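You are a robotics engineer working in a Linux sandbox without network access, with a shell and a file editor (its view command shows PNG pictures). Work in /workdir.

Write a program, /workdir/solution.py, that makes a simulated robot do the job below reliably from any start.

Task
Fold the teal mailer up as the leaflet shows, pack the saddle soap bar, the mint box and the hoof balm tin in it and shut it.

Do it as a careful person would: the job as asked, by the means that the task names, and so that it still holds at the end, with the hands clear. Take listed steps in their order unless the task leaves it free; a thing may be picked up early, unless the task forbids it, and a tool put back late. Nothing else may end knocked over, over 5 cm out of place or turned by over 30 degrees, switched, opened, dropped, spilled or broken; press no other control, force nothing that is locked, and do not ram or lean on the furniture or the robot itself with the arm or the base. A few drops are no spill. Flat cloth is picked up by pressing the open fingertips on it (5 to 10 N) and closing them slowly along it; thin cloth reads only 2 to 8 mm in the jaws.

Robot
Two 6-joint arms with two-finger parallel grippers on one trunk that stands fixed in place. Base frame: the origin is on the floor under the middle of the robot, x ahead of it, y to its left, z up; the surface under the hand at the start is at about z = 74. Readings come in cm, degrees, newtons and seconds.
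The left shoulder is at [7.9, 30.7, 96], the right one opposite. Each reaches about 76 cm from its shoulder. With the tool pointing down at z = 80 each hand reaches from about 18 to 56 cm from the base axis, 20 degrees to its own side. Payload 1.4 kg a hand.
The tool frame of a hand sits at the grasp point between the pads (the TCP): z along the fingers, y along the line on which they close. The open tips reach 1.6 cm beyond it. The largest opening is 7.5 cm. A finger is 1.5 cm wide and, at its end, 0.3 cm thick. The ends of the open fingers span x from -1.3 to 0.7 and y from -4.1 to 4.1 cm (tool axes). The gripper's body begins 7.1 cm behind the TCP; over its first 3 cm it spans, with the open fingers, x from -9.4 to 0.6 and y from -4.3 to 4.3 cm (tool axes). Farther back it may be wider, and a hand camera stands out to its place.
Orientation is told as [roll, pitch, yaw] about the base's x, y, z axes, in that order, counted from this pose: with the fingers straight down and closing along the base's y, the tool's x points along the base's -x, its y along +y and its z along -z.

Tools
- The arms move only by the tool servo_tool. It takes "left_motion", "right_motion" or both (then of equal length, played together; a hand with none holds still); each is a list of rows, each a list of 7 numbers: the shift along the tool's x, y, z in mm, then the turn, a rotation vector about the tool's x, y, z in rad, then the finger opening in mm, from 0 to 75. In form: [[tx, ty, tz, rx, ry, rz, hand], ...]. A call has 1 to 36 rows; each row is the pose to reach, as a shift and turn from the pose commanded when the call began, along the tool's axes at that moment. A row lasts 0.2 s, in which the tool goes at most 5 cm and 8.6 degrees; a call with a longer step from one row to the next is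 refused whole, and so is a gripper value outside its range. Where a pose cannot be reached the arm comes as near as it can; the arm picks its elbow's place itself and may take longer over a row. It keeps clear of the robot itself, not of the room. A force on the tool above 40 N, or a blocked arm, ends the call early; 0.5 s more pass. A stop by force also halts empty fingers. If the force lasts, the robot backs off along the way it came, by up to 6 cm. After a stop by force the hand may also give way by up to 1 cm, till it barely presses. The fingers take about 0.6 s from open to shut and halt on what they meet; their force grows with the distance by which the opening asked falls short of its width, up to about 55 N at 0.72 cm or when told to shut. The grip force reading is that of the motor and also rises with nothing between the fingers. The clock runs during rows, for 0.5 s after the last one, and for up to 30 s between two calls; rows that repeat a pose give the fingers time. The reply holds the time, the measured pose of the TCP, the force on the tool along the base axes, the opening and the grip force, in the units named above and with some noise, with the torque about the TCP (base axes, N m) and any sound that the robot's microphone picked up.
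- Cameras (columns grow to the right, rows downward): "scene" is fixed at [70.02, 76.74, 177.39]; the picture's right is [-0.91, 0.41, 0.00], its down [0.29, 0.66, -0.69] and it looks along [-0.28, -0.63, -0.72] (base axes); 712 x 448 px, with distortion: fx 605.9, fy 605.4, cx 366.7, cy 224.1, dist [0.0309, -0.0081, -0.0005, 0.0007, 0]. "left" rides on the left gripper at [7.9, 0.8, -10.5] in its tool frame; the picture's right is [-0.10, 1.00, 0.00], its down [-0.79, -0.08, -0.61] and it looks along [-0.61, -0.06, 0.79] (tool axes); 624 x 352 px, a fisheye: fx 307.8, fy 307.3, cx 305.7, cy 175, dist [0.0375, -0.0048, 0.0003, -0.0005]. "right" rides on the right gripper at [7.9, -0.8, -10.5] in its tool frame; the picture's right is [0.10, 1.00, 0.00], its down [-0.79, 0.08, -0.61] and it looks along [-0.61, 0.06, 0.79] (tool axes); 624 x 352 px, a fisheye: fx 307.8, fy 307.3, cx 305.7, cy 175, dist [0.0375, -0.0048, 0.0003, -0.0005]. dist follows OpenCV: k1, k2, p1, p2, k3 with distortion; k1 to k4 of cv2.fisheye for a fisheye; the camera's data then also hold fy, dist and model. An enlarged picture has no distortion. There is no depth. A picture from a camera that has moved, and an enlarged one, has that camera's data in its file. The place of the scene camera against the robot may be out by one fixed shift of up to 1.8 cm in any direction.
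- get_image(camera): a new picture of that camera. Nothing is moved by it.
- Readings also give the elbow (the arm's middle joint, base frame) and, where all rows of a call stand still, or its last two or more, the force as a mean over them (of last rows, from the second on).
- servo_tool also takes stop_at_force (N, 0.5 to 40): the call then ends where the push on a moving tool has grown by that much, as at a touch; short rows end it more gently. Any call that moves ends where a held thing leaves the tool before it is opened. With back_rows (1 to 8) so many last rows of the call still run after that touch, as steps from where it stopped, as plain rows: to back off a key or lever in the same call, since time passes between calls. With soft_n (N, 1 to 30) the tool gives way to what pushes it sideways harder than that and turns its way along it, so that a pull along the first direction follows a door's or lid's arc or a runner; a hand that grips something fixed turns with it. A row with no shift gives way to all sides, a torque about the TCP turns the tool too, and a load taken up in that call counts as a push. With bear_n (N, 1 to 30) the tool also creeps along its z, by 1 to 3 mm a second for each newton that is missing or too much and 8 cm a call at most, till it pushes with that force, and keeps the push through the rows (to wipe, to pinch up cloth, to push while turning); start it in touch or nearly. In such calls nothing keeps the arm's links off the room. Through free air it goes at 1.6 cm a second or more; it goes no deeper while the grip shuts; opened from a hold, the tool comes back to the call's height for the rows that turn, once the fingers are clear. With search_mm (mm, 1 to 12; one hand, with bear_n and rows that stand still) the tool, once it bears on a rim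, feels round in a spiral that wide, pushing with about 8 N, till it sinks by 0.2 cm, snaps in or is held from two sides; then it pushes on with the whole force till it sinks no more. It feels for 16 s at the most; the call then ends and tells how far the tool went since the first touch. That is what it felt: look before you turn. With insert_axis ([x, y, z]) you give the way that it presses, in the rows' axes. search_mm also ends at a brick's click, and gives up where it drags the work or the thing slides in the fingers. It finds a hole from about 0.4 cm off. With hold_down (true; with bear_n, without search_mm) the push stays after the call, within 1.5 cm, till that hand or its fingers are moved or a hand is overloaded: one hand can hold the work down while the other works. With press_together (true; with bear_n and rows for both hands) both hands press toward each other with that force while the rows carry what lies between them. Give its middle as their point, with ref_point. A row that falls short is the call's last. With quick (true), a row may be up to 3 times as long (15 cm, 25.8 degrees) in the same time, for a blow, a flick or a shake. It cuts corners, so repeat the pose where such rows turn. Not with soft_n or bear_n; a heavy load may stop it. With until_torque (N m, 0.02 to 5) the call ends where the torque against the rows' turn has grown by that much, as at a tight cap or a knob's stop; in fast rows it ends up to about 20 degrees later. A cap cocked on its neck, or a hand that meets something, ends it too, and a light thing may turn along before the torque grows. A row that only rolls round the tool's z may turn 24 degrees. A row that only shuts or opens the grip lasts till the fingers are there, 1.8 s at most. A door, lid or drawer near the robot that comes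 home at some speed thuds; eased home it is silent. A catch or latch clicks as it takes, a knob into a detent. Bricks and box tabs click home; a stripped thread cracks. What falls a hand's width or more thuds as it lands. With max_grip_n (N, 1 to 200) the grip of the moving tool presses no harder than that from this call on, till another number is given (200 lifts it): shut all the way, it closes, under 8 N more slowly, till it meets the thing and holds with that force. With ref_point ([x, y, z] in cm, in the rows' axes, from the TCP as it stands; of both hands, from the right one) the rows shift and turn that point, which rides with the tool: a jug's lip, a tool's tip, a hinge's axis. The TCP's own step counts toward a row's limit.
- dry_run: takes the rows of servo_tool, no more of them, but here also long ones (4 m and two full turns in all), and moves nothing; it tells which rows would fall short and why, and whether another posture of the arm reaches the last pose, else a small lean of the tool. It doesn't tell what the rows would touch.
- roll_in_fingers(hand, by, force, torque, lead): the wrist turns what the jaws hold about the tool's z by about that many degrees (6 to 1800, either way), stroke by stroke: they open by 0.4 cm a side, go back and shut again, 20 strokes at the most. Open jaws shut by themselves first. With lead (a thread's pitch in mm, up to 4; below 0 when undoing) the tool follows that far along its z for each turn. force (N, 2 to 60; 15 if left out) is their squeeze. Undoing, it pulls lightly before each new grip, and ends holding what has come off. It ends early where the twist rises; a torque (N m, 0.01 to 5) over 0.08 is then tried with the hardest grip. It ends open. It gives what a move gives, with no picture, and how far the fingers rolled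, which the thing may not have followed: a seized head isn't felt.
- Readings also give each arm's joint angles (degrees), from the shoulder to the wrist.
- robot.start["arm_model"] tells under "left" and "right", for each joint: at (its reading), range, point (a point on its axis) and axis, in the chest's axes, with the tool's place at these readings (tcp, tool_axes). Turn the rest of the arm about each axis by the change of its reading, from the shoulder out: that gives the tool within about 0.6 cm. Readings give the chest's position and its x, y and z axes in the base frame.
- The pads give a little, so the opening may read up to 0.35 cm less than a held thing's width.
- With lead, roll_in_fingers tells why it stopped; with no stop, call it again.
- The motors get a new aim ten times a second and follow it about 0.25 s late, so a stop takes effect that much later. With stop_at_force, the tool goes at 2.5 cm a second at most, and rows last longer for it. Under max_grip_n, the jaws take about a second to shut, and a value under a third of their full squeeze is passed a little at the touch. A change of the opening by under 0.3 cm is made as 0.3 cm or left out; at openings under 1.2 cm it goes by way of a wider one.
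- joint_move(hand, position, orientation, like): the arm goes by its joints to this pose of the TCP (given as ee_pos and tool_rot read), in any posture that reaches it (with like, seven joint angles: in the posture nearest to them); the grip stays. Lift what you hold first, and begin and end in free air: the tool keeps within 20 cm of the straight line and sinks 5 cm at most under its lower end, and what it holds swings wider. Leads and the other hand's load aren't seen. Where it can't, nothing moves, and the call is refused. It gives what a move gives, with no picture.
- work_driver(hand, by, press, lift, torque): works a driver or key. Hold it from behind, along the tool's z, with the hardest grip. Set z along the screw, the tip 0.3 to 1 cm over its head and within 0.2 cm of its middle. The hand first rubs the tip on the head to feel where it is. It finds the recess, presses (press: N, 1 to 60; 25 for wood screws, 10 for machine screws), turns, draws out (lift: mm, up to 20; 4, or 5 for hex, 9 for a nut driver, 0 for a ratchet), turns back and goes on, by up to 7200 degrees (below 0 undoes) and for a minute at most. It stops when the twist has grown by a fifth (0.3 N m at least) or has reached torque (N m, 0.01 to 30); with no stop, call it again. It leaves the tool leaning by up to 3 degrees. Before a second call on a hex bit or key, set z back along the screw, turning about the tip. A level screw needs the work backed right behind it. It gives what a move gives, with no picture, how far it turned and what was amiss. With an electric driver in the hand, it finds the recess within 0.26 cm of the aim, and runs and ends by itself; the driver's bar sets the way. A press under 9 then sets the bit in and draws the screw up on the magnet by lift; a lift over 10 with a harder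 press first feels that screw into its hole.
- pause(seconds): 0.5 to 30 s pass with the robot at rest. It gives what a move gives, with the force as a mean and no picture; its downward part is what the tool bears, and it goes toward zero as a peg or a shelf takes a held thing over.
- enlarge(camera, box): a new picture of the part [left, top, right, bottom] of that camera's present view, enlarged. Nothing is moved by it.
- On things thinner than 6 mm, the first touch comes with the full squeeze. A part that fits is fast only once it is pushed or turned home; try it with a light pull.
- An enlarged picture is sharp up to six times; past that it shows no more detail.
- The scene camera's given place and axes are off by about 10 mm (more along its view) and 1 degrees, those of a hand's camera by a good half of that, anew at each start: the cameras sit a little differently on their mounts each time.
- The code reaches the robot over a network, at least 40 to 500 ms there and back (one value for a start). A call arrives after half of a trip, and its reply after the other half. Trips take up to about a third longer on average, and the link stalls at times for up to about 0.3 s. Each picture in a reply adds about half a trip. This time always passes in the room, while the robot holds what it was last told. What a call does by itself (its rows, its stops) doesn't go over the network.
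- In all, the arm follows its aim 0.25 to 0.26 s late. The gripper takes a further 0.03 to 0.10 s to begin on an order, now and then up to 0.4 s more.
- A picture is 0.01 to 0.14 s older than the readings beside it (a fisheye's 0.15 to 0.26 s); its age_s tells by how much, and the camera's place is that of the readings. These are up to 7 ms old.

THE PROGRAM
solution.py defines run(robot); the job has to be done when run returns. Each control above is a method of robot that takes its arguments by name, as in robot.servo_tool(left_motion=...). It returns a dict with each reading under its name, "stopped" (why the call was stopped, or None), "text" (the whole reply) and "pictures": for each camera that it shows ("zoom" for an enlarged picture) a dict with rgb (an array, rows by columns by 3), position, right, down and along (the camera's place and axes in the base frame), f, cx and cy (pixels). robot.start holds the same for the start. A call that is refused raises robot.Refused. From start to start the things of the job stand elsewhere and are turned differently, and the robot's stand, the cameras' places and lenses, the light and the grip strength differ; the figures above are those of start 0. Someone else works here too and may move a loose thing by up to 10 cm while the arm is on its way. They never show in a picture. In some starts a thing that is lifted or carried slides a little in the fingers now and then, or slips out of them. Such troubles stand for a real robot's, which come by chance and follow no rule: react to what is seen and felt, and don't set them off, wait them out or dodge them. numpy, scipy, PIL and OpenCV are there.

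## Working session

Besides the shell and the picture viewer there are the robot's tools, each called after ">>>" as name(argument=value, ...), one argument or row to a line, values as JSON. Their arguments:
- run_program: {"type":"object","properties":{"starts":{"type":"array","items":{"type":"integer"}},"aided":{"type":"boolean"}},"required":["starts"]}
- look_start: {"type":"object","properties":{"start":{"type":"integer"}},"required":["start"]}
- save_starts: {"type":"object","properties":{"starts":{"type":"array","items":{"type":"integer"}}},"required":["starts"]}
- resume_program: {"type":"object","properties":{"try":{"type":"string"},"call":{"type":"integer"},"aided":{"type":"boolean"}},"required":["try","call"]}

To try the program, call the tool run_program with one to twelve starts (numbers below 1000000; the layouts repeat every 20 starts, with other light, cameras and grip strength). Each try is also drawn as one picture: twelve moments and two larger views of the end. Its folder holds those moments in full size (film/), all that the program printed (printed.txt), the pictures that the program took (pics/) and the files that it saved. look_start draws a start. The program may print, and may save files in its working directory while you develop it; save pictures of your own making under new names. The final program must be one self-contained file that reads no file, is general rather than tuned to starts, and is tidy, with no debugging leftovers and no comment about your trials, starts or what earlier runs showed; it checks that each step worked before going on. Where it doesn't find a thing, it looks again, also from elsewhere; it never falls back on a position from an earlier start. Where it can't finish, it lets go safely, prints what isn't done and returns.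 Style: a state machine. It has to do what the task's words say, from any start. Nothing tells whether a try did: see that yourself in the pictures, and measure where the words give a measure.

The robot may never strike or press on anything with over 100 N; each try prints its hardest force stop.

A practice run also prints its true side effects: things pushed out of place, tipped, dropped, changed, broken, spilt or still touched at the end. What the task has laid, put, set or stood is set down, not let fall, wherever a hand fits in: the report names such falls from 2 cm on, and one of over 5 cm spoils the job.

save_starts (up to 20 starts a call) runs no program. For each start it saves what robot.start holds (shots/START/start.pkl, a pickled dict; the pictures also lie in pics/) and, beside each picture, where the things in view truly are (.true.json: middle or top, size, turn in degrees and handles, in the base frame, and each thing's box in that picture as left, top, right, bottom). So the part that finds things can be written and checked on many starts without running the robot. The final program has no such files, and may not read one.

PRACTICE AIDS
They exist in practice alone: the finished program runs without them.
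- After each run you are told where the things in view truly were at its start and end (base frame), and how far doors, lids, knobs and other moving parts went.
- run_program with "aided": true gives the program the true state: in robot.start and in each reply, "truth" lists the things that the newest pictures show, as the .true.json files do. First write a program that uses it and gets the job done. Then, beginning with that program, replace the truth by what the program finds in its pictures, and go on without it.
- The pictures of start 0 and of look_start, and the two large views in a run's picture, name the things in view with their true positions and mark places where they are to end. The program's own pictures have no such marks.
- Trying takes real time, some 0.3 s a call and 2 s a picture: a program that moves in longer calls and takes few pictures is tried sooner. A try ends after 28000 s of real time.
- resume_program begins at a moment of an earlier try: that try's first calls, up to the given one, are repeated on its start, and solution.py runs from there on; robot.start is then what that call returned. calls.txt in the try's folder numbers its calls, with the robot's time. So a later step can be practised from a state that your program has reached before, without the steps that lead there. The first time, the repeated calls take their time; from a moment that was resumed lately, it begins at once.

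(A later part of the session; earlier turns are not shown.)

```bash
cd /workdir; cat src/d_moves.py
```

```text
# ---------------------------------------------------------------- strokes

NO_PUSH = np.zeros(3)
OUTER_PAD = vec(0, -3.75, 1.6)
CORNER = vec(0.7, 0, 1.6)
SQUARE = Mailer({'x': 38.5, 'y': 0, 'yaw': -90})
STRADDLE = tool(90, (-30, 0))
HELD_SLOPE = 80     # of the lid while a hand holds it
SET_TIME = 7        # s for which a crease is held bent, so that it springs back less


def swing(out, up, angle):
    """A flap's direction and its normal, once it is turned by angle from out toward up."""
    return cosd(angle) * out + sind(angle) * up, cosd(angle) * up - sind(angle) * out


def steps(first, last, step):
    return np.linspace(first, last, 1 + int(np.ceil(abs(last - first) / step)))


class Moves:
    """The strokes that fold the card. Their poses are told in the mailer's frame as for the right hand,
    by the place of the tool's point that does the work, and are mirrored for the left hand."""

    def __init__(self, rig, mailer):
        self.rig, self.mailer = rig, mailer

    def placed(self, hand, pose, mailer=None):
        mailer, side = mailer or self.mailer, SIDE[hand]
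        mirror, at = vec(side, 1, 1), pose.at * vec(1, side, 1)
        R = mailer.R @ (mirror[:, None] * pose.R * vec(1, side, 1))
        return Pose(mailer.world(mirror * pose.tip) - R @ (at - TIP), R, pose.gap, mailer.R @ (mirror * pose.push), at)

    def go(self, hand, *poses, **options):
        self.rig.move({hand: [self.placed(hand, pose) for pose in poses]}, **options)

    def where(self, hand):
        pose = self.rig.at(hand)
        return self.mailer.local(pose.tip + pose.R @ (self.rig.hands[hand].pose.at - TIP)) * vec(SIDE[hand], 1, 1)

    def shut(self, hand, force=200):
        """Shuts the jaws where they are and gives the width that they hold."""
        self.rig.move({hand: [self.rig.hands[hand].pose._replace(gap=0)]}, speed=4, rest=3, max_grip_n=force)
        return self.rig.at(hand).gap

    def pinch(self, hand, what):
        """Shuts the jaws on one layer of card, once the hand has got to where it was sent."""
        if np.linalg.norm(self.rig.at(hand).tip - self.rig.hands[hand].pose.tip) > 1.8 or not 0.05 < self.shut(hand) < 0.7:
            raise Setback(f'the {what} is not in the fingers')

    def hold(self, hand, x, y, force=22, above=5, lean=(-38, 0), brace=0.0):
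        """Presses the fingertips on card that lies flat; brace is the share that pushes toward the other hand."""
        def pose(z, push=0):
            return Pose(vec(x, y, z), tool(90, lean), 0, -push * vec(brace, 0, 1))

        self.go(hand, pose(above), pose(2))
        self.go(hand, pose(0.5), pose(0.5), pose(0.4, force), speed=0.5, rest=1)

    def clasp(self, hand, x=4.0, force=18, height=1.8, opening=5.5):
        """Pinches the front wall, which holds it upright, and presses the mailer down by it."""
        def pose(away, gap, push=0):
            return Pose(vec(x, -HALF_DEPTH, height) - away * STRADDLE[:, 2], STRADDLE, gap, -push * EZ)

        self.go(hand, pose(9, opening))
        self.go(hand, pose(0, opening), pose(0, 2), speed=1.2)
        self.pinch(hand, 'front wall')
        self.go(hand, pose(0, 0, force), rest=1)

    def tilt(self, hand, angle=5):
        """Rolls the clasped mailer toward this hand, so that its far side flap lifts; gives the pose before."""
        before, turn = self.rig.hands[hand].pose, rot(self.mailer.R[:, 1], SIDE[hand] * angle)
        pivot = self.mailer.world(SIDE[hand] * HALF_WIDTH * EX)
        self.rig.move({hand: [before._replace(push=NO_PUSH), Pose(pivot + turn @ (before.tip - pivot), turn @ before.R)]},
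                      turn=2, rest=1)
        return before

    def unclasp(self, hand):
        pose = self.rig.hands[hand].pose._replace(push=NO_PUSH)
        free = pose._replace(gap=5)
        self.rig.move({hand: [pose, free, free, free._replace(tip=free.tip - 9 * free.R[:, 2])]}, speed=1.5)

    def let_go(self, hand, rise=5):
        pose = self.rig.hands[hand].pose._replace(push=NO_PUSH)
        self.rig.move({hand: [pose, pose._replace(tip=pose.tip + rise * EZ)]})

    def drag(self, goal, spots):
        """Slides the mailer to goal under both hands' fingertips, each on the handiest of the spots on its side."""
        way = [self.mailer.toward(goal, part) for part in np.linspace(0, 1, 5)]

        def press(hand, spot, mailer, z=CARD, force=0, pull=NO_PUSH):
            R = self.placed(hand, Pose(EX, tool(80, (-24, 4))), SQUARE).R
            return Pose(mailer.world(vec(SIDE[hand] * spot[0], spot[1], z)), R, 0, pull - force * EZ)

        def handiness(hand, spot):
            poses = [press(hand, spot, mailer) for mailer in way]
            return min(self.rig.hands[hand].ease(*poses), 25, *(2 * (-SIDE[hand] * pose.tip[1]) + 10 for pose in poses))

        chosen = {hand: max(spots, key=lambda spot: handiness(hand, spot)) for hand in HANDS}

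        def run(*stages, **options):
            self.rig.move({hand: [press(hand, spot, *stage) for stage in stages] for hand, spot in chosen.items()},
                          **options)

        def pulled(hand, spot):
            pull = 2.5 * unit(press(hand, spot, way[-1]).tip - press(hand, spot, way[0]).tip)
            return [press(hand, spot, mailer, CARD, 5, pull) for mailer in way]

        def lags():
            return np.array([arm.pose.tip - self.rig.at(hand).tip for hand, arm in self.rig.hands.items()]) * vec(1, 1, 0)

        run((way[0], 14), (way[0], 5), (way[0], 2.5), speed=3)
        run((way[0], CARD), (way[0], CARD, 5), speed=0.6, rest=1)
        landing = lags()
        self.rig.move({hand: pulled(hand, spot) for hand, spot in chosen.items()}, speed=0.7, turn=2, rest=2)
        for _ in range(4):
            if np.abs(lags() - landing).max() > 0.35:
                self.rig.move({hand: [arm.pose._replace(push=arm.pose.push + 2 * lag)]
                               for (hand, arm), lag in zip(self.rig.hands.items(), lags() - landing)}, rest=2)
        self.mailer = way[-1]
        run((way[-1], CARD), (way[-1], 12), speed=2)

    def drag_by_wall(self, hand, goal):
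        """Slides the mailer to goal by its front wall."""
        self.clasp(hand, force=2, height=3, opening=4)
        held = self.rig.hands[hand].pose
        tip, R = self.mailer.local(held.tip), self.mailer.R.T @ held.R
        way = [self.mailer.toward(goal, part) for part in np.linspace(0, 1, 5)]
        self.rig.move({hand: [held._replace(tip=mailer.world(tip), R=mailer.R @ R) for mailer in way]},
                      speed=0.7, turn=2, rest=2)
        self.mailer = way[-1]
        self.unclasp(hand)

    def scoop(self, hand, hinge, length, lean, peak, press=7):
        """Presses a pad against a flat flap's cut edge and carries that edge up along its arc."""
        def pose(place, push=NO_PUSH):
            return Pose(place, tool(0, lean), 3.5, push, TIP - 1.75 * EY)

        def arc(angle):
            push = -press * swing(EX, EZ, angle / 2)[0] + min(angle / 6, 1.5) * EZ
            return pose(hinge + length * swing(EX, EZ, angle)[0], push)

        landing = hinge + (length + 0.7) * EX
        self.go(hand, pose(landing + 3 * EZ))
        self.go(hand, pose(landing + EZ), pose(landing + 0.2 * EZ), pose(landing + 0.2 * EZ, -3 * EZ),
                speed=0.6, rest=2)
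        hinge = hinge + self.where(hand)[2] * EZ
        self.go(hand, pose(arc(0).tip, -2 * EX - 3 * EZ), pose(arc(0).tip, -press * EX - 3 * EZ), arc(0), speed=0.3)
        for angle in steps(16, peak + 26, 5):
            self.go(hand, arc(angle), speed=0.3, rest=1)
            out, _, up = self.where(hand) - hinge
            if up > length * sind(peak) or np.hypot(out, up) < length - 2:
                break
        self.go(hand, pose(arc(peak).tip), pose(landing + 0.7 * EX + up * EZ), speed=1)
        return np.hypot(out, up) > length - 2

    def scoop_wing(self, hand):
        return self.scoop(hand, vec(WING_HINGE, 17.2, 0), WING_END - WING_HINGE, (-10, 15), 24)

    @staticmethod
    def shovel(hinge, angle, push=0.0, x=6.8):
        """The lower pad under the lid, which is raised by angle about the crease at Y = hinge."""
        along, normal = swing(EY, EZ, angle)
        R = rot(EX, angle / 3) @ rot(EZ, -12) @ tool(0, (-70 - min(angle / 6, 5), 0))
        return Pose(vec(x, hinge, 0.3) + (13.3 - hinge) * along, R, 7.5, push * normal, OUTER_PAD)

    def slide_under_lid(self, hand):
        start, end = self.shovel(0, 0, x=14.5), self.shovel(0, 0, x=6.5)
        self.go(hand, Pose(vec(18, 13, 6), tool(0, (-35, 15)), 7.5), start._replace(tip=start.tip + vec(1, 0, 4)))
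        self.go(hand, start, start._replace(push=-EZ), speed=1, rest=1)
        self.go(hand, end._replace(push=-EZ - 2 * EX), speed=0.7, rest=1)

    def tip_base(self, hand):
        """With the front wall held down, raises all the rest and so breaks the front crease."""
        self.go(hand, *(self.shovel(-HALF_DEPTH, angle, min(angle / 4, 2)) for angle in steps(0, 56, 4)),
                speed=1.4, rest=2)
        self.go(hand, *(self.shovel(-HALF_DEPTH, angle) for angle in steps(56, 0, 7)), speed=2.4)

    def raise_back_wall(self, hand):
        self.go(hand, *(self.shovel(HALF_DEPTH, angle, min(angle / 2, 3.5)) for angle in steps(0, 74, 5)),
                speed=0.8, rest=2)
        self.go(hand, *(self.shovel(HALF_DEPTH, angle) for angle in steps(70, 25, 15)),
                self.shovel(HALF_DEPTH, 25, x=17), speed=1.8)

    def bend_back_wall(self, hand, press=15):
        """Takes the raised lid in the jaws and carries it forward and down, upright as it is. That sets the
        back wall upright and leaves the lid leaning back, out of the way."""
        def pose(wall, lid, gap, push=NO_PUSH, away=0.0):
            R = rot(EX, max(lid, 70) - 90) @ tool(90, (-64, 0))
            foot, up = vec(6.8, HALF_DEPTH, CARD / 2), swing(EY, EZ, wall)[0]
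            tip = foot + HEIGHT * up + 3.7 * swing(EY, EZ, lid)[0] + max(gap - CARD, 0) / 2 * R[:, 1] - away * R[:, 2]
            return Pose(foot + 4 * up, R, gap, push, TIP + R.T @ (foot + 4 * up - tip))

        def carry(wall, force):
            return pose(wall, 75, 0, force * swing(EY, EZ, wall + 15)[1])

        start = min(self.mailer['back'] + self.mailer['lid'] / 4, 76) - 16
        self.go(hand, self.shovel(HALF_DEPTH, start, x=17))
        self.go(hand, self.shovel(HALF_DEPTH, start), speed=1.5)
        self.go(hand, *(self.shovel(HALF_DEPTH, angle, 2.5) for angle in steps(start + 6, 76, 6)), speed=1, rest=1)
        self.go(hand, pose(82, 82, 7.5, -EY), pose(82, 82, 2, -EY), speed=1.2, rest=1)
        self.pinch(hand, 'lid')
        self.go(hand, *(carry(wall, 7) for wall in steps(95, 140, 7)), carry(148, press), speed=0.5, rest=1)
        self.rig.wait(SET_TIME)
        self.go(hand, *(carry(wall, 0) for wall in steps(145, 100, 15)), speed=1)
        self.go(hand, pose(100, 75, 1)._replace(gap=7.5), rest=1)
        self.go(hand, pose(100, 82, 1, away=9)._replace(gap=7.5), speed=2)

    def right_back_wall(self, hand):
        """Pushes the back wall upright again after the ears have tipped it out."""
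        def pose(angle, push=0.0, away=0.0):
            along, normal = swing(EY, EZ, angle)
            place = vec(7.5 + away, HALF_DEPTH, CARD / 2) + 4 * along - 0.8 * normal
            return Pose(place, tool(0, (-70, 0)), 0, push * normal)

        start = self.mailer['back'] - 15
        self.go(hand, pose(start, 0, 9), pose(start))
        self.go(hand, pose(85, 1), pose(99, 2), speed=0.8, rest=2)
        self.go(hand, pose(70), pose(70, 0, 9), speed=1.5)

    def bend_front_wall(self, hand, press=12):
        """Takes the raised edge on the finger's side, then bends the wall over with the tip till it has set."""
        hinge, rest = vec(3, -HALF_DEPTH, CARD / 2), min(self.mailer['front'], 70)

        def pose(angle, push=5.2):
            along, normal = swing(-EY, EZ, angle)
            if angle < 80:
                place, push = hinge + (FRONT_END - HALF_DEPTH) * along - vec(0, 0.65, 2), 0.6 * push * EY
            else:
                place = hinge + 4.6 * along - np.interp(angle, (100, 150), (0.5, 0.25)) * normal
                push = push * swing(-EY, EZ, angle - 10)[1]
            return Pose(np.maximum(place, vec(-99, -99, 0.7)), tool(90, (-38, 8)), 0, push)

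        first, last = pose(rest, 0), pose(72, 0)
        self.go(hand, first._replace(tip=first.tip + vec(0, -1.2, 2.5)), speed=1.5)
        self.go(hand, first._replace(tip=first.tip - 1.2 * EY), speed=0.5, rest=1)
        self.go(hand, first, *map(pose, steps(rest, 140, 6)), speed=0.7, rest=2)
        self.go(hand, pose(149, press), speed=0.7)
        self.rig.wait(SET_TIME)
        self.go(hand, *(pose(angle, 0) for angle in steps(146, 72, 12)), last._replace(tip=last.tip + 6 * EZ),
                speed=1.2)

    def fold_ear(self, hand, wall):
        """Circles the ear's hinge with the fingertip, low down, where the push tips the wall least."""
        back = 1 if wall == 'back' else -1
        up, inward = swing(back * EY, EZ, self.mailer[wall])
        hinge = vec(EAR_HINGE, back * HALF_DEPTH, CARD / 2) + 2.0 * up
        rest = min(self.mailer[f'{hand} {wall} ear'], 40)

        def pose(angle, push=0.0, away=0.0):
            along, normal = swing(EX, inward, angle)
            R = rot(EZ, -np.interp(angle, (40, 130), (0, 20 + 20 * back))) @ tool(0, (-61, 0))
            radius = np.interp(angle, (0, 40, 110, 150), (3.2, 2.4, 2.4, 3.1))
            return Pose(hinge + radius * along - 0.6 * normal - away * R[:, 2], R, 0, push * normal)

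        behind = pose(rest - 35)
        behind = behind._replace(tip=behind.tip + (min(rest, 0) / 25 - 0.6 - 0.6 * back) * inward)
        self.go(hand, behind._replace(tip=behind.tip - 7 * behind.R[:, 2]))
        self.go(hand, behind, speed=1.5, rest=1)
        self.go(hand, *(pose(angle, np.interp(angle, (30, 110), (0.8, 1.7))) for angle in steps(rest - 10, 160 + 8 * back, 12)),
                speed=0.8)
        self.rig.wait(SET_TIME / 2)
        self.go(hand, *map(pose, steps(150, 65, 20)), pose(65, 0, 8), speed=1.5)

    @staticmethod
    def side_wall(outer, inner, reach):
        """The point on the inner wall's underside at reach from its hinge, and the way into the card there,
        with the outer wall at the angle outer and the inner one at the angle inner to the table."""
        along, normal = swing(EX, EZ, inner)
        corner = (vec(HALF_WIDTH, 0, CARD / 2) + (TOP_HINGE - HALF_WIDTH) * swing(EX, EZ, outer)[0]
                  + (INNER_HINGE - TOP_HINGE) * swing(EX, EZ, max(0.72 * outer + 0.28 * inner, min(inner - 50, 180)))[0])
        return corner + reach * along - CARD / 2 * normal, normal

    def raise_side(self, hand):
        """Slides the lower finger under the side flap while the other hand tilts the mailer, and stands it up."""
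        def pose(outer, inner, push=0.0, away=0.0):
            place, normal = self.side_wall(outer, inner, 2.5)
            R = rot(EY, 68) @ tool(0, (0, 20))
            return Pose(np.maximum(place + vec(away, 0, 0), vec(-99, -99, 0.5)), R, 7.5, push * normal, OUTER_PAD)

        start = pose(0, 0, away=5)
        self.go(hand, start._replace(tip=start.tip + 4 * EZ))
        self.go(hand, start, speed=1.2)
        level = self.tilt(OTHER[hand])
        self.go(hand, pose(0, 0), speed=1, rest=1)
        self.rig.move({OTHER[hand]: [level._replace(push=NO_PUSH), level]})
        self.go(hand, *(pose(angle, 1.1 * angle, min(angle / 10, 1.2)) for angle in steps(5, 90, 8)), speed=1.1, rest=2)
        self.go(hand, pose(90, 120, 1.5), speed=1.1, rest=2)
        self.go(hand, pose(90, 100), pose(70, 80), pose(45, 55), pose(45, 55, away=5), speed=2)

    def roll_side(self, hand):
        """One fingertip leads the inner wall over and down while the other holds the outer wall up."""
        def pose(outer, inner, load=1.0, away=0.0):
            place = self.side_wall(outer, inner, np.interp(inner, (130, 170, 215, 240), (2.2, 1.5, 1.5, 2.3)))[0]
            lean = min((270 - inner) / 2, 60)
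            gap = (HALF_WIDTH + CARD / 2 - place[0]) / cosd(lean) if inner >= 150 else 3.4
            push = vec(np.interp(inner, (85, 115, 150, 180), (-1.3, -3.3, -1.8, 0.7)), 0,
                       np.interp(inner, (100, 120, 155, 225, 245), (0, -1.7, -5.5, -6, 0)))
            return Pose(place + away * EX, rot(EY, lean) @ tool(0, (0, 20)), gap, load * push, TIP + gap / 2 * EY)

        self.go(hand, pose(48, 60, 0, 4), rest=1)
        self.go(hand, pose(48, 60, 0), pose(70, 85), pose(89, 110), speed=1.2, rest=2)
        self.go(hand, *(pose(90, inner) for inner in steps(118, 235, 8)), speed=0.6, turn=4, rest=1)
        return self.where(hand)[0] < EAR_HINGE - 0.6

    def pinch_side(self, inner, lean, reach=4.6, squeeze=0.0, press=0.0):
        """The side wall between the fingers, with the inner fingertip low and the outer finger on its ridge."""
        place, across = self.side_wall(90, inner, reach)[0], swing(EX, EZ, lean)[0]
        ridge = vec(HALF_WIDTH + CARD / 2, 0, HEIGHT + CARD / 2)
        gap = max((ridge - place) @ across, (ridge - place)[0] / cosd(lean))
        return Pose(place + gap / 2 * across, rot(EY, -lean) @ tool(0, (0, 20)), gap - squeeze, -press * EZ)

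    def lock_side(self, hand, press=11, lean=16):
        """Lifts the inner wall's tab along the floor as the jaws close, then draws it down into its slot."""
        self.go(hand, self.pinch_side(238, -8, 3), self.pinch_side(240, 5, 4), self.pinch_side(243, lean),
                speed=0.6, turn=4, rest=1)
        self.go(hand, self.pinch_side(250, lean), *(self.pinch_side(inner, lean, squeeze=0.2, press=3) for inner in (258, 270)),
                speed=0.4, rest=2)
        self.go(hand, self.pinch_side(270, 0, squeeze=press / 55, press=press), turn=3, rest=4)

    def press_ridge(self, hand):
        """Presses on a rolled side wall, harder step by step, till its tab clicks home."""
        def pose(z, push=0):
            return Pose(vec(8.6, 0, HEIGHT + z), tool(90, (4, 10)), 0, -push * EZ)

        clicks = self.rig.clicks
        self.go(hand, pose(5), rest=1)
        self.go(hand, pose(1), pose(0.3), speed=0.8)
        for push in (6, 12, 17, 22):
            self.go(hand, pose(0.3, push), speed=0.8, rest=3)
            if self.rig.clicks > clicks or self.where(hand)[2] < HEIGHT - 1.2:
                break
        self.let_go(hand)

    def on_lid(self, x, reach, ahead=0.0):
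        """The point at reach from the lid's hinge and so far ahead of its inner face."""
        up, inward = swing(EY, EZ, self.mailer['back'] + self.mailer['lid'])
        hinge = vec(x, HALF_DEPTH, CARD / 2) + HEIGHT * swing(EY, EZ, self.mailer['back'])[0]
        return hinge + reach * up + ahead * inward

    def lid_turn(self, more=0.0):
        """The turn from an upright lid to the lid as it leans."""
        return rot(EX, self.mailer['back'] + self.mailer['lid'] - 90 + more)

    def holding_lid(self, slope, gap=0.0, ahead=0.0, push=0.0, press=0.0, away=0.0):
        """The fingers astride the open lid's side, with the lid at that slope."""
        R = rot(EX, max(slope, HELD_SLOPE) - 90) @ tool(90, (-66, 0))
        along, normal = swing(EY, EZ, slope)
        return Pose(self.on_lid(6.6, 0) + 5.2 * along + ahead * normal - away * R[:, 2], R, gap, push * normal - press * along)

    def clasp_lid(self, hand):
        """Takes the open lid between the fingers from the side and holds it nearly upright."""
        start = min(self.mailer['back'] + self.mailer['lid'], HELD_SLOPE)
        self.go(hand, self.holding_lid(start, 7.5, away=10))
        self.go(hand, self.holding_lid(start, 7.5), speed=1.5)
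        self.go(hand, *(self.holding_lid(slope, 4, 1.8, 2.5) for slope in steps(start, HELD_SLOPE + 8, 8)),
                self.holding_lid(HELD_SLOPE, 2), speed=1)
        self.pinch(hand, 'lid')
        self.mailer = self.mailer.but({'lid': HELD_SLOPE - self.mailer['back']})

    def stand_lid(self, hand):
        """Presses the mailer down by the clasped lid and bends that past the upright, so that it stays standing."""
        self.go(hand, self.holding_lid(HELD_SLOPE, press=6), self.holding_lid(100, push=1, press=6), speed=0.6, turn=4, rest=8)
        self.go(hand, self.holding_lid(88, press=3), self.holding_lid(88), speed=0.8, turn=4)

    def circle(self, hand, pose, hinge, axis, angle, peak, force, **options):
        """Leads a flap round its hinge along pose(angle, push). Each step starts from where the flap is felt
        to be, and the push grows where it lags. Gives the angle that it reached."""
        for _ in range(12):
            goal = min(angle + 30, peak + 4)
            self.go(hand, pose((angle + goal) / 2, force), pose(goal, force), speed=1.2, turn=6, rest=1, **options)
            wanted, found = (np.cross(axis, place - hinge) for place in (pose(goal, force).tip, self.where(hand)))
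            lag = np.degrees(np.arctan2(np.cross(found, wanted) @ axis, found @ wanted))
            angle, force = goal - lag, np.clip(force + 0.13 * lag, 1, 13)
            if angle > peak - 5:
                break
        return angle

    def fold_tuck(self, hand, peak):
        """The rear finger's pad leads the tuck flap over, then its tip bends it on and down. The other hand
        holds the lid, which still gives a little."""
        hinge, slope = self.on_lid(0.5, LID_LENGTH), self.mailer['back'] + self.mailer['lid']

        def pose(angle, push=0.0, behind=0.0, away=0.0):
            along, normal = swing(EY, EZ, slope + angle)
            R = rot(EX, np.clip(slope + angle, 85, 158) - 90) @ tool(90, (-45, 0))
            place = hinge + 3.5 * along - (behind + CARD / 2) * normal + 0.16 * push * normal[1] * EY - away * R[:, 2]
            return Pose(place, R, 4.5, push * normal, CORNER - 2.25 * EY)

        rest = min(self.mailer['tuck'], 70)
        self.go(hand, pose(rest, 0, 2.1, 7))
        self.go(hand, pose(rest, 0, 2.1), speed=1.5, rest=1)
        self.go(hand, pose(rest), *(pose(angle, 5) for angle in steps(rest + 12, 85, 10)), speed=0.5, turn=4)
        self.circle(hand, pose, hinge, EX, 85, peak, 5)
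        self.rig.wait(SET_TIME)
        self.go(hand, *map(pose, steps(peak - 10, 82, 15)), pose(82, 0, 1.5), pose(82, 0, 1.5, 7), speed=1.5)

    def fold_wing(self, hand, give, peak):
        """Circles the wing's hinge with the fingertip; at the end the lid gives way by so much."""
        turn = self.lid_turn()

        def pose(angle, push=0.0, away=0.0):
            along, normal = swing(EX, -turn[:, 1], angle)
            R = rot(turn[:, 2], -np.interp(angle, (40, 130), (8, 42))) @ tool(0, (-72, 0))
            place = self.on_lid(WING_HINGE, 5.2, -np.interp(angle, (110, 160), (0, give))) + 4 * along - 0.15 * normal
            return Pose(place - away * R[:, 2], R, 0, push * normal, CORNER)

        rest = min(self.mailer[f'{hand} wing'], 50)
        self.go(hand, pose(rest - 30, away=7))
        self.go(hand, pose(rest - 30), speed=1.5, rest=1)
        self.circle(hand, pose, self.on_lid(WING_HINGE, 5.2), -turn[:, 2], rest - 5, peak, 2.2)
        self.rig.wait(SET_TIME / 2)
        self.go(hand, *map(pose, steps(peak - 10, 65, 20)), pose(65, 0, 8), speed=1.5)

    def ease_wing(self, hand):
        """Closes the jaws loosely round a wing that leans in, and so sets it square: else it would land on the goods."""
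        def pose(x, gap, away=0.0):
            R = tool(0, (0, 66))
            return Pose(self.on_lid(x, 5, 3.8) - away * R[:, 2], R, gap)

        self.go(hand, Pose(vec(14, -6, 16), tool(20, (-10, 45)), 4.5), pose(7.5, 4.5, 5))
        self.go(hand, pose(7.5, 4.5), speed=1.2, rest=1)
        self.go(hand, pose(WING_HINGE + 0.55, 0.9), speed=0.3, rest=3)
        self.go(hand, pose(WING_HINGE + 0.3, 3.5), speed=0.6, rest=1)
        self.go(hand, pose(WING_HINGE + 0.3, 3.5, 5), Pose(vec(14, -6, 16), tool(20, (-10, 45)), 4.5), speed=2)

    @staticmethod
    def on_closing_lid(opening, back_from_edge=0.0):
        """A point on the lid's middle line, with the lid at that angle above the rim."""
        return vec(0.5, HALF_DEPTH, HEIGHT + CARD / 2) + (LID_LENGTH - back_from_edge) * swing(-EY, EZ, opening)[0]

    def opening(self):
        """The lid's angle above the rim."""
        return 180 - self.mailer['back'] - self.mailer['lid']

    def take_lid(self, hand):
        """One fingertip bends the tuck flap well in and draws the lid over; then the jaws pinch the two."""
        def pose(opening, tuck, gap, push=NO_PUSH, rise=0.0):
            opening = min(opening, self.opening())
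            along, normal = swing(EY, EZ, 180 - opening + tuck)
            place = self.on_closing_lid(opening) + 3.4 * along - 0.15 * normal + rise * EZ
            R = rot(EX, np.interp(opening, (35, 60, 70, 100), (25, 0, 0, 8))) @ tool(90, (-35, 0))
            return Pose(place, R, gap, push, CORNER + gap / 2 * EY)

        tuck = self.mailer['tuck']
        self.go(hand, pose(180, tuck, 6, rise=3))
        self.go(hand, pose(180, tuck, 6, rise=0.6), pose(180, tuck, 6, -1.5 * EZ), speed=0.8, rest=1)
        self.go(hand, pose(92, 103, 5.5, -3 * EZ), pose(80, 118, 5, vec(0, 0.5, -4)),
                pose(64, 124, 3.7, vec(0, 0.5, -4.5)), speed=0.4, rest=1)
        self.go(hand, pose(63, 134, 2.8, -4.5 * EZ), speed=0.3, rest=2)

    def pressing_lid(self, opening, force, lean=-8, gap=5):
        """The rear finger on the lid."""
        place = self.on_closing_lid(opening, 3.3) + 0.15 * EZ
        return Pose(place, rot(EX, lean) @ tool(90, (-35, 0)), gap, -force * EZ, CORNER - gap / 2 * EY)

    def lower_lid(self, hand):
        """Carries the pinched tuck flap in behind the front wall, and leaves the lid under the rear finger."""
        def pinch(opening):
            R = rot(EX, 65 - opening) @ tool(90, (-35, 0))
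            place = self.on_closing_lid(opening) + 3.15 * swing(EY, EZ, -opening - 23)[0]
            return Pose(place, R, 2.8, -4.5 * EZ, CORNER)

        self.go(hand, *map(pinch, steps(min(self.opening(), 60), 24, 6)), speed=0.4, turn=2.5, rest=1)
        self.go(hand, self.pressing_lid(23, 4, 36, 3.4), self.pressing_lid(21, 4, 15, 4.5), self.pressing_lid(17, 4),
                speed=0.5, turn=4)

    def press_lid(self, hand, force):
        self.go(hand, self.pressing_lid(8, 5), self.pressing_lid(0, 8), self.pressing_lid(0, force), speed=0.4)
        self.rig.wait(SET_TIME)
        self.let_go(hand)
```

```bash
cd /workdir; cat src/c_rig.py src/e_items.py; cat dev/w.py
```

```text
# ---------------------------------------------------------------- motion

Pose = namedtuple('Pose', 'tip R gap push at', defaults=(0.0, np.zeros(3), TIP))
Pose.__doc__ = """Place of the point between the fingertips, attitude, opening, and the push on the work
with the point of the tool where it acts."""

ROW_SHIFT, ROW_TURN, ROWS_IN_CALL = 4.8, 8.2, 36


def between(a, b, part):
    R = rotvec(part * logrot(b.R @ a.R.T)) @ a.R
    return Pose(a.tip + part * (b.tip - a.tip), R, *(x + part * (y - x) for x, y in zip(a[2:], b[2:])))


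def turn_between(a, b):
    return np.linalg.norm(logrot(a @ b.T))


def read_pose(reply, hand, gap):
    R = Rotation.from_euler('xyz', reply[hand + '_tool_rot'], degrees=True).as_matrix() @ DOWN
    return Pose(vec(*reply[hand + '_ee_pos']), R, gap)


class Hand(Arm):
    """Turns wanted poses and pushes into aims for the soft, sticky joints."""

    def __init__(self, hand, start):
        super().__init__(hand, start)
        self.name = hand
        self.take_over(start, min(start[hand + '_finger_gap'], 7.5))

    def take_over(self, reply, gap):
        """Goes on from where the arm is read to be, as at the start and after a stop."""
        self.aim, self.lead = read_pose(reply, self.name, gap), np.zeros(6)
        self.recalibrated(reply)

    def recalibrated(self, reply):
        self.pose = self.measured(reply)._replace(gap=self.aim.gap)
        self.q = self.joints(self.pose)[0]

    def measured(self, reply):
        q = read_joints(reply, self.name)
        chain = forward(self.side, q + self.deviation(q, self.lead))
        return Pose(chain.tcp + chain.R @ TIP, chain.R, reply[self.name + '_finger_gap'])

    def joints(self, pose):
        return inverse(self.side, pose.tip - pose.R @ TIP, pose.R)

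    def ease(self, *poses):
        """How easily all these poses are taken up; below 0, one is out of reach or too near the trunk."""
        solutions = [(*self.joints(pose), pose.gap) for pose in poses]
        return min(min(margin - 4, 5 * (trunk_clearance(self.side, q, gap) - 0.7)) for q, margin, gap in solutions)

    def sweep(self, pose):
        """A path to the pose that turns each joint evenly, and so stays within its range."""
        chains = forward(self.side, np.linspace(self.q, self.joints(pose)[0], 9)[1:-1])
        gaps = np.linspace(self.pose.gap, pose.gap, 9)[1:-1]
        return [Pose(tcp + R @ TIP, R, gap) for tcp, R, gap in zip(chains.tcp, chains.R, gaps)] + [pose]

    def aim_at(self, pose):
        """The pose of the TCP to ask for, so that the tool takes up this pose and pushes as it tells."""
        q = self.joints(pose)[0]
        self.lead = np.clip(self.lead + 6 * (q - self.q), -DEAD_BAND, DEAD_BAND)
        self.q, self.pose = q, pose
        chain = forward(self.side, q)
        give = joint_torques(chain, chain.tcp + chain.R @ pose.at, pose.push) / STIFFNESS
        q = np.clip(q - self.deviation(q, self.lead) + self.lead - DROOP + give, JOINT_LOW, JOINT_HIGH)
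        return Pose(*forward(self.side, q)[:2], pose.gap)

    def row(self, aim):
        shift, turn = self.aim.R.T @ (aim.tip - self.aim.tip), logrot(self.aim.R.T @ aim.R)
        return [*map(float, np.r_[10 * shift, np.radians(turn), np.clip(10 * aim.gap, 0, 75)])]


class Rig:
    """Both arms and their cameras."""

    def __init__(self, robot):
        self.robot, self.reply = robot, robot.start
        self.hands = {hand: Hand(hand, robot.start) for hand in HANDS}
        self.clicks, self.laden, self.adrift = 0, None, False

    def move(self, paths, speed=2.5, turn=5.0, rest=0, **options):
        """Takes each hand through its poses, in straight lines and in step with the other hand.
        speed and turn are per row of 0.2 s; rest rows at the end let the arm catch up."""
        legs = max(map(len, paths.values()))
        paths = {hand: [self.hands[hand].pose, *path] + path[-1:] * (legs - len(path)) for hand, path in paths.items()}
        steps = {hand: [] for hand in paths}
        for leg in range(legs):
            ends = {hand: path[leg:leg + 2] for hand, path in paths.items()}
            count = int(np.ceil(max(max(np.linalg.norm(b.tip - a.tip) / speed, turn_between(a.R, b.R) / turn,
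                                        np.linalg.norm(b.push - a.push) / 2.5, abs(b.gap - a.gap) / speed / 2, 0.5)
                                    for a, b in ends.values())))
            for hand, (a, b) in ends.items():
                steps[hand] += [between(a, b, (i + 1) / count) for i in range(count)]
        self.play({hand: poses + poses[-1:] * rest for hand, poses in steps.items()}, **options)

    def play(self, steps, **options):
        if any(self.hands[hand].joints(pose)[1] < -1 for hand, poses in steps.items() for pose in poses):
            raise Setback('a pose is out of reach')
        aims = [{hand: self.hands[hand].aim_at(pose) for hand, pose in zip(steps, poses)}
                for poses in zip(*steps.values())]
        while aims:
            aims = self.send(aims, options)

    def send(self, aims, options):
        """Sends as many of the aims as fit into one call and gives those that are still to go."""
        before = {hand: arm.aim for hand, arm in self.hands.items()}
        rows, last = [], before
        for aim in aims:
            count = 1 + int(max(max(np.linalg.norm(pose.tip - last[hand].tip) / ROW_SHIFT,
                                    turn_between(pose.R, last[hand].R) / ROW_TURN) for hand, pose in aim.items()))
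            rows += [{hand: between(last[hand], pose, (i + 1) / count) for hand, pose in aim.items()}
                     for i in range(count)]
            last = aim
        sent = rows[:ROWS_IN_CALL]
        self.note(self.robot.servo_tool(**options, **{hand + '_motion': [self.hands[hand].row(row[hand]) for row in sent]
                                                      for hand in sent[0]}))
        for hand, aim in sent[-1].items():
            self.hands[hand].aim = aim
        trouble = self.reply['stopped'] or ('short by' in self.reply['text'] and 'an arm fell short')
        if not trouble:
            return rows[ROWS_IN_CALL:]
        self.adrift = not self.reply['stopped']
        row = re.search(r'row (\d+)', trouble)
        if row and 'left the tool' in trouble and not self.laden:
            for hand, arm in self.hands.items():
                arm.aim = read_pose(self.reply, hand, arm.aim.gap)
            return [{**before, **aim} for aim in rows[min(int(row[1]), len(sent)) - 1:]]
        for arm in self.hands.values():
            arm.take_over(self.reply, arm.aim.gap)
        raise Setback(trouble)

    def note(self, reply):
        self.reply = reply
        self.clicks += 'click' in reply['text'].lower()

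    def regain(self):
        """After a row fell short the commanded pose is unknown; a move by joints sets it anew."""
        for hand, arm in self.hands.items():
            orientation = Rotation.from_matrix(arm.aim.R @ DOWN).as_euler('xyz', degrees=True)
            self.note(self.robot.joint_move(hand=hand, position=arm.aim.tip.tolist(), orientation=orientation.tolist(),
                                            like=self.reply[hand + '_joint angles']))
        self.adrift = False

    def wait(self, seconds=0.5):
        self.note(self.robot.pause(seconds=seconds))

    def at(self, hand):
        return self.hands[hand].measured(self.reply)

    def view(self, hand, picture=None):
        picture = picture or self.robot.get_image(camera=hand)['pictures'][hand]
        arm = self.hands[hand]
        R = picture_axes(picture) @ arm.seat[1].T
        q = inverse(arm.side, picture['position'] - R @ arm.seat[0], R)[0]
        return View(hand, picture, q, arm.lead, arm.camera(q + arm.deviation(q, arm.lead)))


# ---------------------------------------------------------------- carrying

GRIP_FORCE = 10
GRIP_HEIGHT = 0.6       # of the fingertips above what the thing lies on
LEANS = (12, 20, 28, 35)
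Grasp = namedtuple('Grasp', 'hand heading lean')


def over(centre, heading, lean, height, gap, back=0.0):
    """The pose at a thing that lies along heading, with the tips leaning that way; back is along the fingers."""
    R = rot(EZ, heading - 90) @ tool(0, (0, lean))
    return Pose(vec(*centre[:2], TABLE + height) - back * R[:, 2], R, gap)


def bearing(hand, point):
    """The direction from the arm's foot to the point."""
    x, y, _ = (point - arm_base(SIDE[hand])).T
    return np.degrees(np.arctan2(y, x))


def hand_for(point):
    return 'left' if point[1] > 0 else 'right'


def footprint(item, centre, heading):
    """Points round the rim of a thing that lies there."""
    rim = np.array([(x, y, 0) for x in (-0.5, 0, 0.5) for y in (-0.5, 0.5)]) * vec(item.length, item.width, 0)
    return centre[..., None, :] + rim @ rot(EZ, -heading)


def card_clearance(mailer, poses):
    """How far the gripper's body and its camera keep from the mailer in these poses."""
    rim = mailer.place(RIM_PANEL[::4], RIM_POINT[::4])
    balls = np.array([pose.tip + (HULL[:, :3] - TIP) @ pose.R.T for pose in poses])
    return (np.linalg.norm(balls[..., None, :] - rim, axis=-1).min(-1) - HULL[:, 3]).min()


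class Carrier:
    """Takes the loose things up, carries them and sets them down."""

    def __init__(self, rig):
        self.rig = rig

    def travel(self, hand, pose, height):
        """Goes to the pose by way of the point above it at that height."""
        high = pose._replace(tip=vec(*pose.tip[:2], max(TABLE + height, pose.tip[2])))
        self.rig.move({hand: self.rig.hands[hand].sweep(high) + [pose]}, speed=3.5, turn=7, rest=4)

    def plan_grasp(self, item, spot, mailer, leans):
        hand = hand_for(spot.centre)
        outward = bearing(hand, spot.centre)
        headings = outward + np.arange(-90, 91, 30) if item.length == item.width else spot.heading + vec(0, 180)

        def merit(grasp):
            poses = [over(spot.centre, *grasp[1:], GRIP_HEIGHT + rise, 7.5, back) for rise, back in ((0, 0), (0, 8), (4, 0), (5, 8))]
            ease = min(self.rig.hands[hand].ease(*poses), 4 * (card_clearance(mailer, poses) - 1))
            return min(ease, 12) - grasp.lean / 10 - abs(wrap(grasp.heading - outward)) / 90 if ease > 0 else -np.inf

        best = max((Grasp(hand, heading, lean) for heading in headings for lean in leans), key=merit)
        return best if np.isfinite(merit(best)) else None

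    def hover(self, grasp, spot):
        self.travel(grasp.hand, over(spot.centre, *grasp[1:], GRIP_HEIGHT, 7.5, 8), 13)

    def reach_round(self, grasp, spot):
        self.rig.move({grasp.hand: [over(spot.centre, *grasp[1:], GRIP_HEIGHT, 7.5, back) for back in (2.5, 1.5, 0.9, 0.4, 0)]},
                      speed=1.4, rest=3)

    def back_off(self, hand):
        pose = self.rig.hands[hand].pose
        self.rig.move({hand: [pose._replace(tip=pose.tip + 7 * EZ)]}, rest=3)

    def take(self, item, grasp, spot):
        """Grips the thing and lifts it a little."""
        def pose(gap, rise=0.0):
            return over(spot.centre, *grasp[1:], GRIP_HEIGHT + rise, gap)

        self.rig.move({grasp.hand: [pose(item.width + 2.2)]}, speed=1.4)
        self.rig.move({grasp.hand: [pose(0)]}, speed=4, rest=3, max_grip_n=GRIP_FORCE)
        self.rig.laden = grasp.hand
        self.check_hold(item, grasp.hand)
        self.rig.move({grasp.hand: [pose(0, 2)]}, speed=1.2)
        self.check_hold(item, grasp.hand)

    def check_hold(self, item, hand):
        if not -0.7 < self.rig.at(hand).gap - item.width < 0.5:
            raise Setback(f'the {item.name} is not in the fingers')

    def set_down(self, item, grasp, centre, floor=0.0, slide=NO_PUSH):
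        """Lowers the thing at centre, slides it on by so much, and lets go."""
        def pose(gap, rise=0.0, back=0.0, slid=1):
            return over(centre + slid * slide, *grasp[1:], floor + GRIP_HEIGHT + rise, gap, back)

        self.check_hold(item, grasp.hand)
        self.rig.move({grasp.hand: [pose(0, 2.5, slid=0), pose(0, 0.7, slid=0), pose(0, 0.4), pose(0),
                                    pose(0)._replace(push=-1.5 * EZ)]}, speed=1, rest=2)
        self.rig.laden = None
        self.rig.move({grasp.hand: [pose(item.width + 0.9)]}, speed=4, rest=3)
        self.rig.move({grasp.hand: [pose(item.width + 0.9, 2.5), pose(item.width + 0.9, 2.5, 6)]}, speed=1.5, rest=4)

    def put_aside(self, hand):
        """Lowers what the hand may still hold till it lies on something, and lets go."""
        pose = self.rig.hands[hand].pose
        self.rig.laden = None
        if self.rig.at(hand).gap > 1:
            self.rig.move({hand: [pose._replace(tip=vec(*pose.tip[:2], TABLE + GRIP_HEIGHT))]}, speed=1, rest=2)

    def fetch(self, item, spot, goal, mailer):
        """Slides a thing that can't be gripped where it lies toward goal, under a fingertip."""
        hand, way = hand_for(spot.centre), goal - spot.centre
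        start = vec(*spot.centre[:2], TABLE + item.height)
        way = unit(way * vec(1, 1, 0)) * min(np.linalg.norm(way), 12)

        def poses(R):
            return [Pose(start + 5 * EZ, R), Pose(start + EZ, R), Pose(start, R, 0, -4 * EZ),
                    *(Pose(start + part * way, R, 0, 1.5 * unit(way) - 4 * EZ) for part in (0.05, 1)),
                    Pose(start + way, R), Pose(start + way + 6 * EZ, R)]

        R = max((rot(EZ, bearing(hand, start) - 90) @ tool(yaw, (0, lean))
                 for lean in (15, 30, 0, 45, -15) for yaw in (0, 60, -60, 90, -90)),
                key=lambda R: min(self.rig.hands[hand].ease(*poses(R)), 4 * (card_clearance(mailer, poses(R)) - 1), 12))
        self.travel(hand, poses(R)[0], 13)
        self.rig.move({hand: poses(R)[1:]}, speed=0.8)
        return spot._replace(centre=spot.centre + way)
import io
ZOOM=(); WATCH=('lid','tuck','left wing','right wing'); STOP=None; SNAP=False; TRACE=(); FIRST=None; COUNT=None
def dumps(obj):
    class P(pickle.Pickler):
        def persistent_id(s,o):
            if isinstance(o,Spy): return 'robot'
            if isinstance(o,type) and globals().get(o.__name__) is o: return o.__name__
    f=io.BytesIO(); P(f).dump(obj); return f.getvalue()
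def loads(b,robot=None):
    class U(pickle.Unpickler):
        def persistent_load(s,n): return robot if n=='robot' else globals()[n]
    return U(io.BytesIO(b)).load()
def pack_view(v): return dict(hand=v.hand,picture=dict(rgb=cv2.imencode('.png',v.rgb)[1],f=v.focal[0],fy=v.focal[1],cx=v.centre[0],cy=v.centre[1],dist=v.lens[:-1][::-1]),q=v.q,lead=v.lead,pose=(v.eye,v.axes))
def brief(m,seen=None): return f"M({m['x']:.1f},{m['y']:.1f},{m['yaw']:.0f}) "+' '.join(f"{abbr(k)}{'=' if seen is None or k in seen else '~'}{m[k]:.0f}" for k in NAMES[1:] if abs(m[k])>2.5)
class Dev(Job):
    off={k:0 for k in PLACE}; state=()
    @property
    def spy(s): return s.rig.robot
    def record(s,kind,views,**more):
        pickle.dump(dict(kind=kind,state=s.state,n=s.spy.n,views=[pack_view(v) for v in views],truth=s.spy.truth,seen=s.seen(views),off=s.off,mailer=s.mailer and s.mailer.values,**more),open(f'rec_{s.spy.n:03d}_{kind}.pkl','wb'))
    def seen(s,views): return {n for v in views for n in getattr(v,'names',())}
    def aided(s): return 'teal mailer' in s.spy.truth
    def fit_arms(s,blank,views):
        s.record('cal',views,blank=blank.values,arms={h:(a.errors,a.seat) for h,a in s.rig.hands.items()}); m=super().fit_arms(blank,views)
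        if s.aided(): t=s.spy.mailer(); s.off={k:m[k]-t[k] for k in PLACE}
        print('  cal',len(s.sessions[-1][1]),'of',len(views),brief(m),'off',np.array(list(s.off.values()))); return m
    def survey(s):
        super().survey(); print('  places',brief(s.plan.first),brief(s.plan.work),s.lead)
    lost=False
    def measure(s,views,expected):
        s.record('look',views); m,s.agreement=super().measure(views,expected); err=''
        if s.aided():
            t=s.spy.mailer(); seen={SHORT.get(n[12:]) for n in s.seen(views)}
            err=f"| {np.array([m[k]-t[k]-s.off[k] for k in PLACE])} "+' '.join(f'{abbr(k)}{m[k]-t[k]:+.0f}' for k in NAMES[1:] if k in seen and abs(m[k]-t[k])>5)
        print(f'  saw a{s.agreement:.2f}',brief(m),err); return m,s.agreement
    def find(s,item,views,boxed=False):
        s.record('find'+item.name[0],views,item=item.name,level=TABLE+CARD*boxed); t=s.spy.truth.get(item.name) if item.name in s.seen(views) else None
        spot=super().find(item,views,boxed)
        print('  find',item.name.split()[-2],spot and f'{(s.mailer.local(spot.centre) if boxed else spot.centre)[:2]} {spot.heading:.0f} f{spot.fit:.2f}',*(('err',spot.centre[:2]-t['centre'][:2]) if t and spot else ())); return spot
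    def attempt(s,state):
        if STOP and state[0] in STOP: print('stop before',state); raise SystemExit
        s.done=getattr(s,'done',0)+1
        if COUNT and s.done>COUNT: raise SystemExit
        s.state=state; print(f'{s.spy.n} t{s.spy.time:.0f}',*state); super().attempt(state)
        s.keep()
    def keep(s):
        for _,views in s.sessions:
            for v in views: [v.__dict__.pop(k,0) for k in list(v.__dict__) if getattr(v.__dict__[k],'size',0)>1000]
        s.rig.reply={k:v for k,v in s.rig.reply.items() if k not in('pictures','truth')}
        open(f'ck_{s.spy.n:03d}.pkl','wb').write(pickle.dumps(dict(n=s.spy.n,time=s.spy.time,job=dumps(s),truth=s.spy.truth,scene={k:v for k,v in s.spy.scene.items() if k!='rgb'})))
_view=Rig.view
def view(rig,hand,picture=None):
    v=_view(rig,hand,picture); v.names=list(getattr(rig.robot,'new',())); return v
Rig.view=view
_move=Rig.move
def move(rig,paths,**o):
    f=sys._getframe(1); names=[]
    while f: names.append((f.f_code.co_name,f.f_lineno)); f=f.f_back
    names=[n for n in names if n[0] not in('go','move')]; hit=[n for n in names if n[0] in TRACE]
    try: _move(rig,paths,**o)
    finally:
        if hit:
            m=JOB.mailer; n=rig.robot.n
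            for h in HANDS:
                p,w=rig.at(h),rig.hands[h].pose; k=vec(SIDE[h],1,1)
                if h in paths or np.abs(p.tip-w.tip).max()>.6: print(f"    {n} {names[0][0]} {h[0]}{'' if h in paths else '(idle)'} tip={(m.local(p.tip)*k).round(1)} e={((p.tip-w.tip)@m.R*k).round(1)} dR={(logrot(p.R@w.R.T)@m.R).round(0)} g={p.gap:.2f}")
            if SNAP:
                new={}
                if SNAP is True or 'z' in SNAP: zoom(rig.robot,m,*ZOOM); new.update(rig.robot.new)
                for h in HANDS:
                    if SNAP is not True and h[0] in SNAP: rig.robot.get_image(camera=h); new.update(rig.robot.new)
                t=new.get('teal mailer'); print('       ',t and f"M({t['centre'][0]},{t['centre'][1]},{t['centre'][2]},{t['yaw']:.0f})",' '.join(f"{abbr(SHORT[n[12:]])}={t['now']:.0f}" for n,t in new.items() if SHORT.get(n[12:]) in WATCH))
Rig.move=move
def zoom(spy,m,at=(0,3,5),half=17):
    c=spy.scene; d=m.world(at)-c['position']; z=d@c['along']; u=c['cx']+c['f']*(d@c['right'])/z; v=c['cy']+c['f']*(d@c['down'])/z; r=half*c['f']/z
    spy.enlarge(camera='scene',box=[int(b) for b in (max(0,u-r*1.5),max(0,v-r),min(712,u+r*1.5),min(448,v+r))])
def begin(robot):
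    if not CHECKPOINTS: return Dev(Spy(robot))
    D=[pickle.loads(zlib.decompress(base64.b64decode(c))) for c in CHECKPOINTS]; J=[(d,loads(d['job'],Spy(robot,d['n']))) for d in D]
    d,job=min(J,key=lambda j:abs(j[1].rig.reply['time']-robot.start['time'])); spy=job.rig.robot; spy.scene=d['scene']
    if spy.truth or 'truth' in robot.start: spy.truth=d['truth']
    job.done=0; job.tries.clear(); return job
@logged
def run(robot):
    global JOB
    JOB=job=begin(robot)
    try:
        if FIRST: FIRST(job)
        job.run(); print(f'end {job.spy.n} t{job.spy.time:.0f}')
    except SystemExit: pass
```

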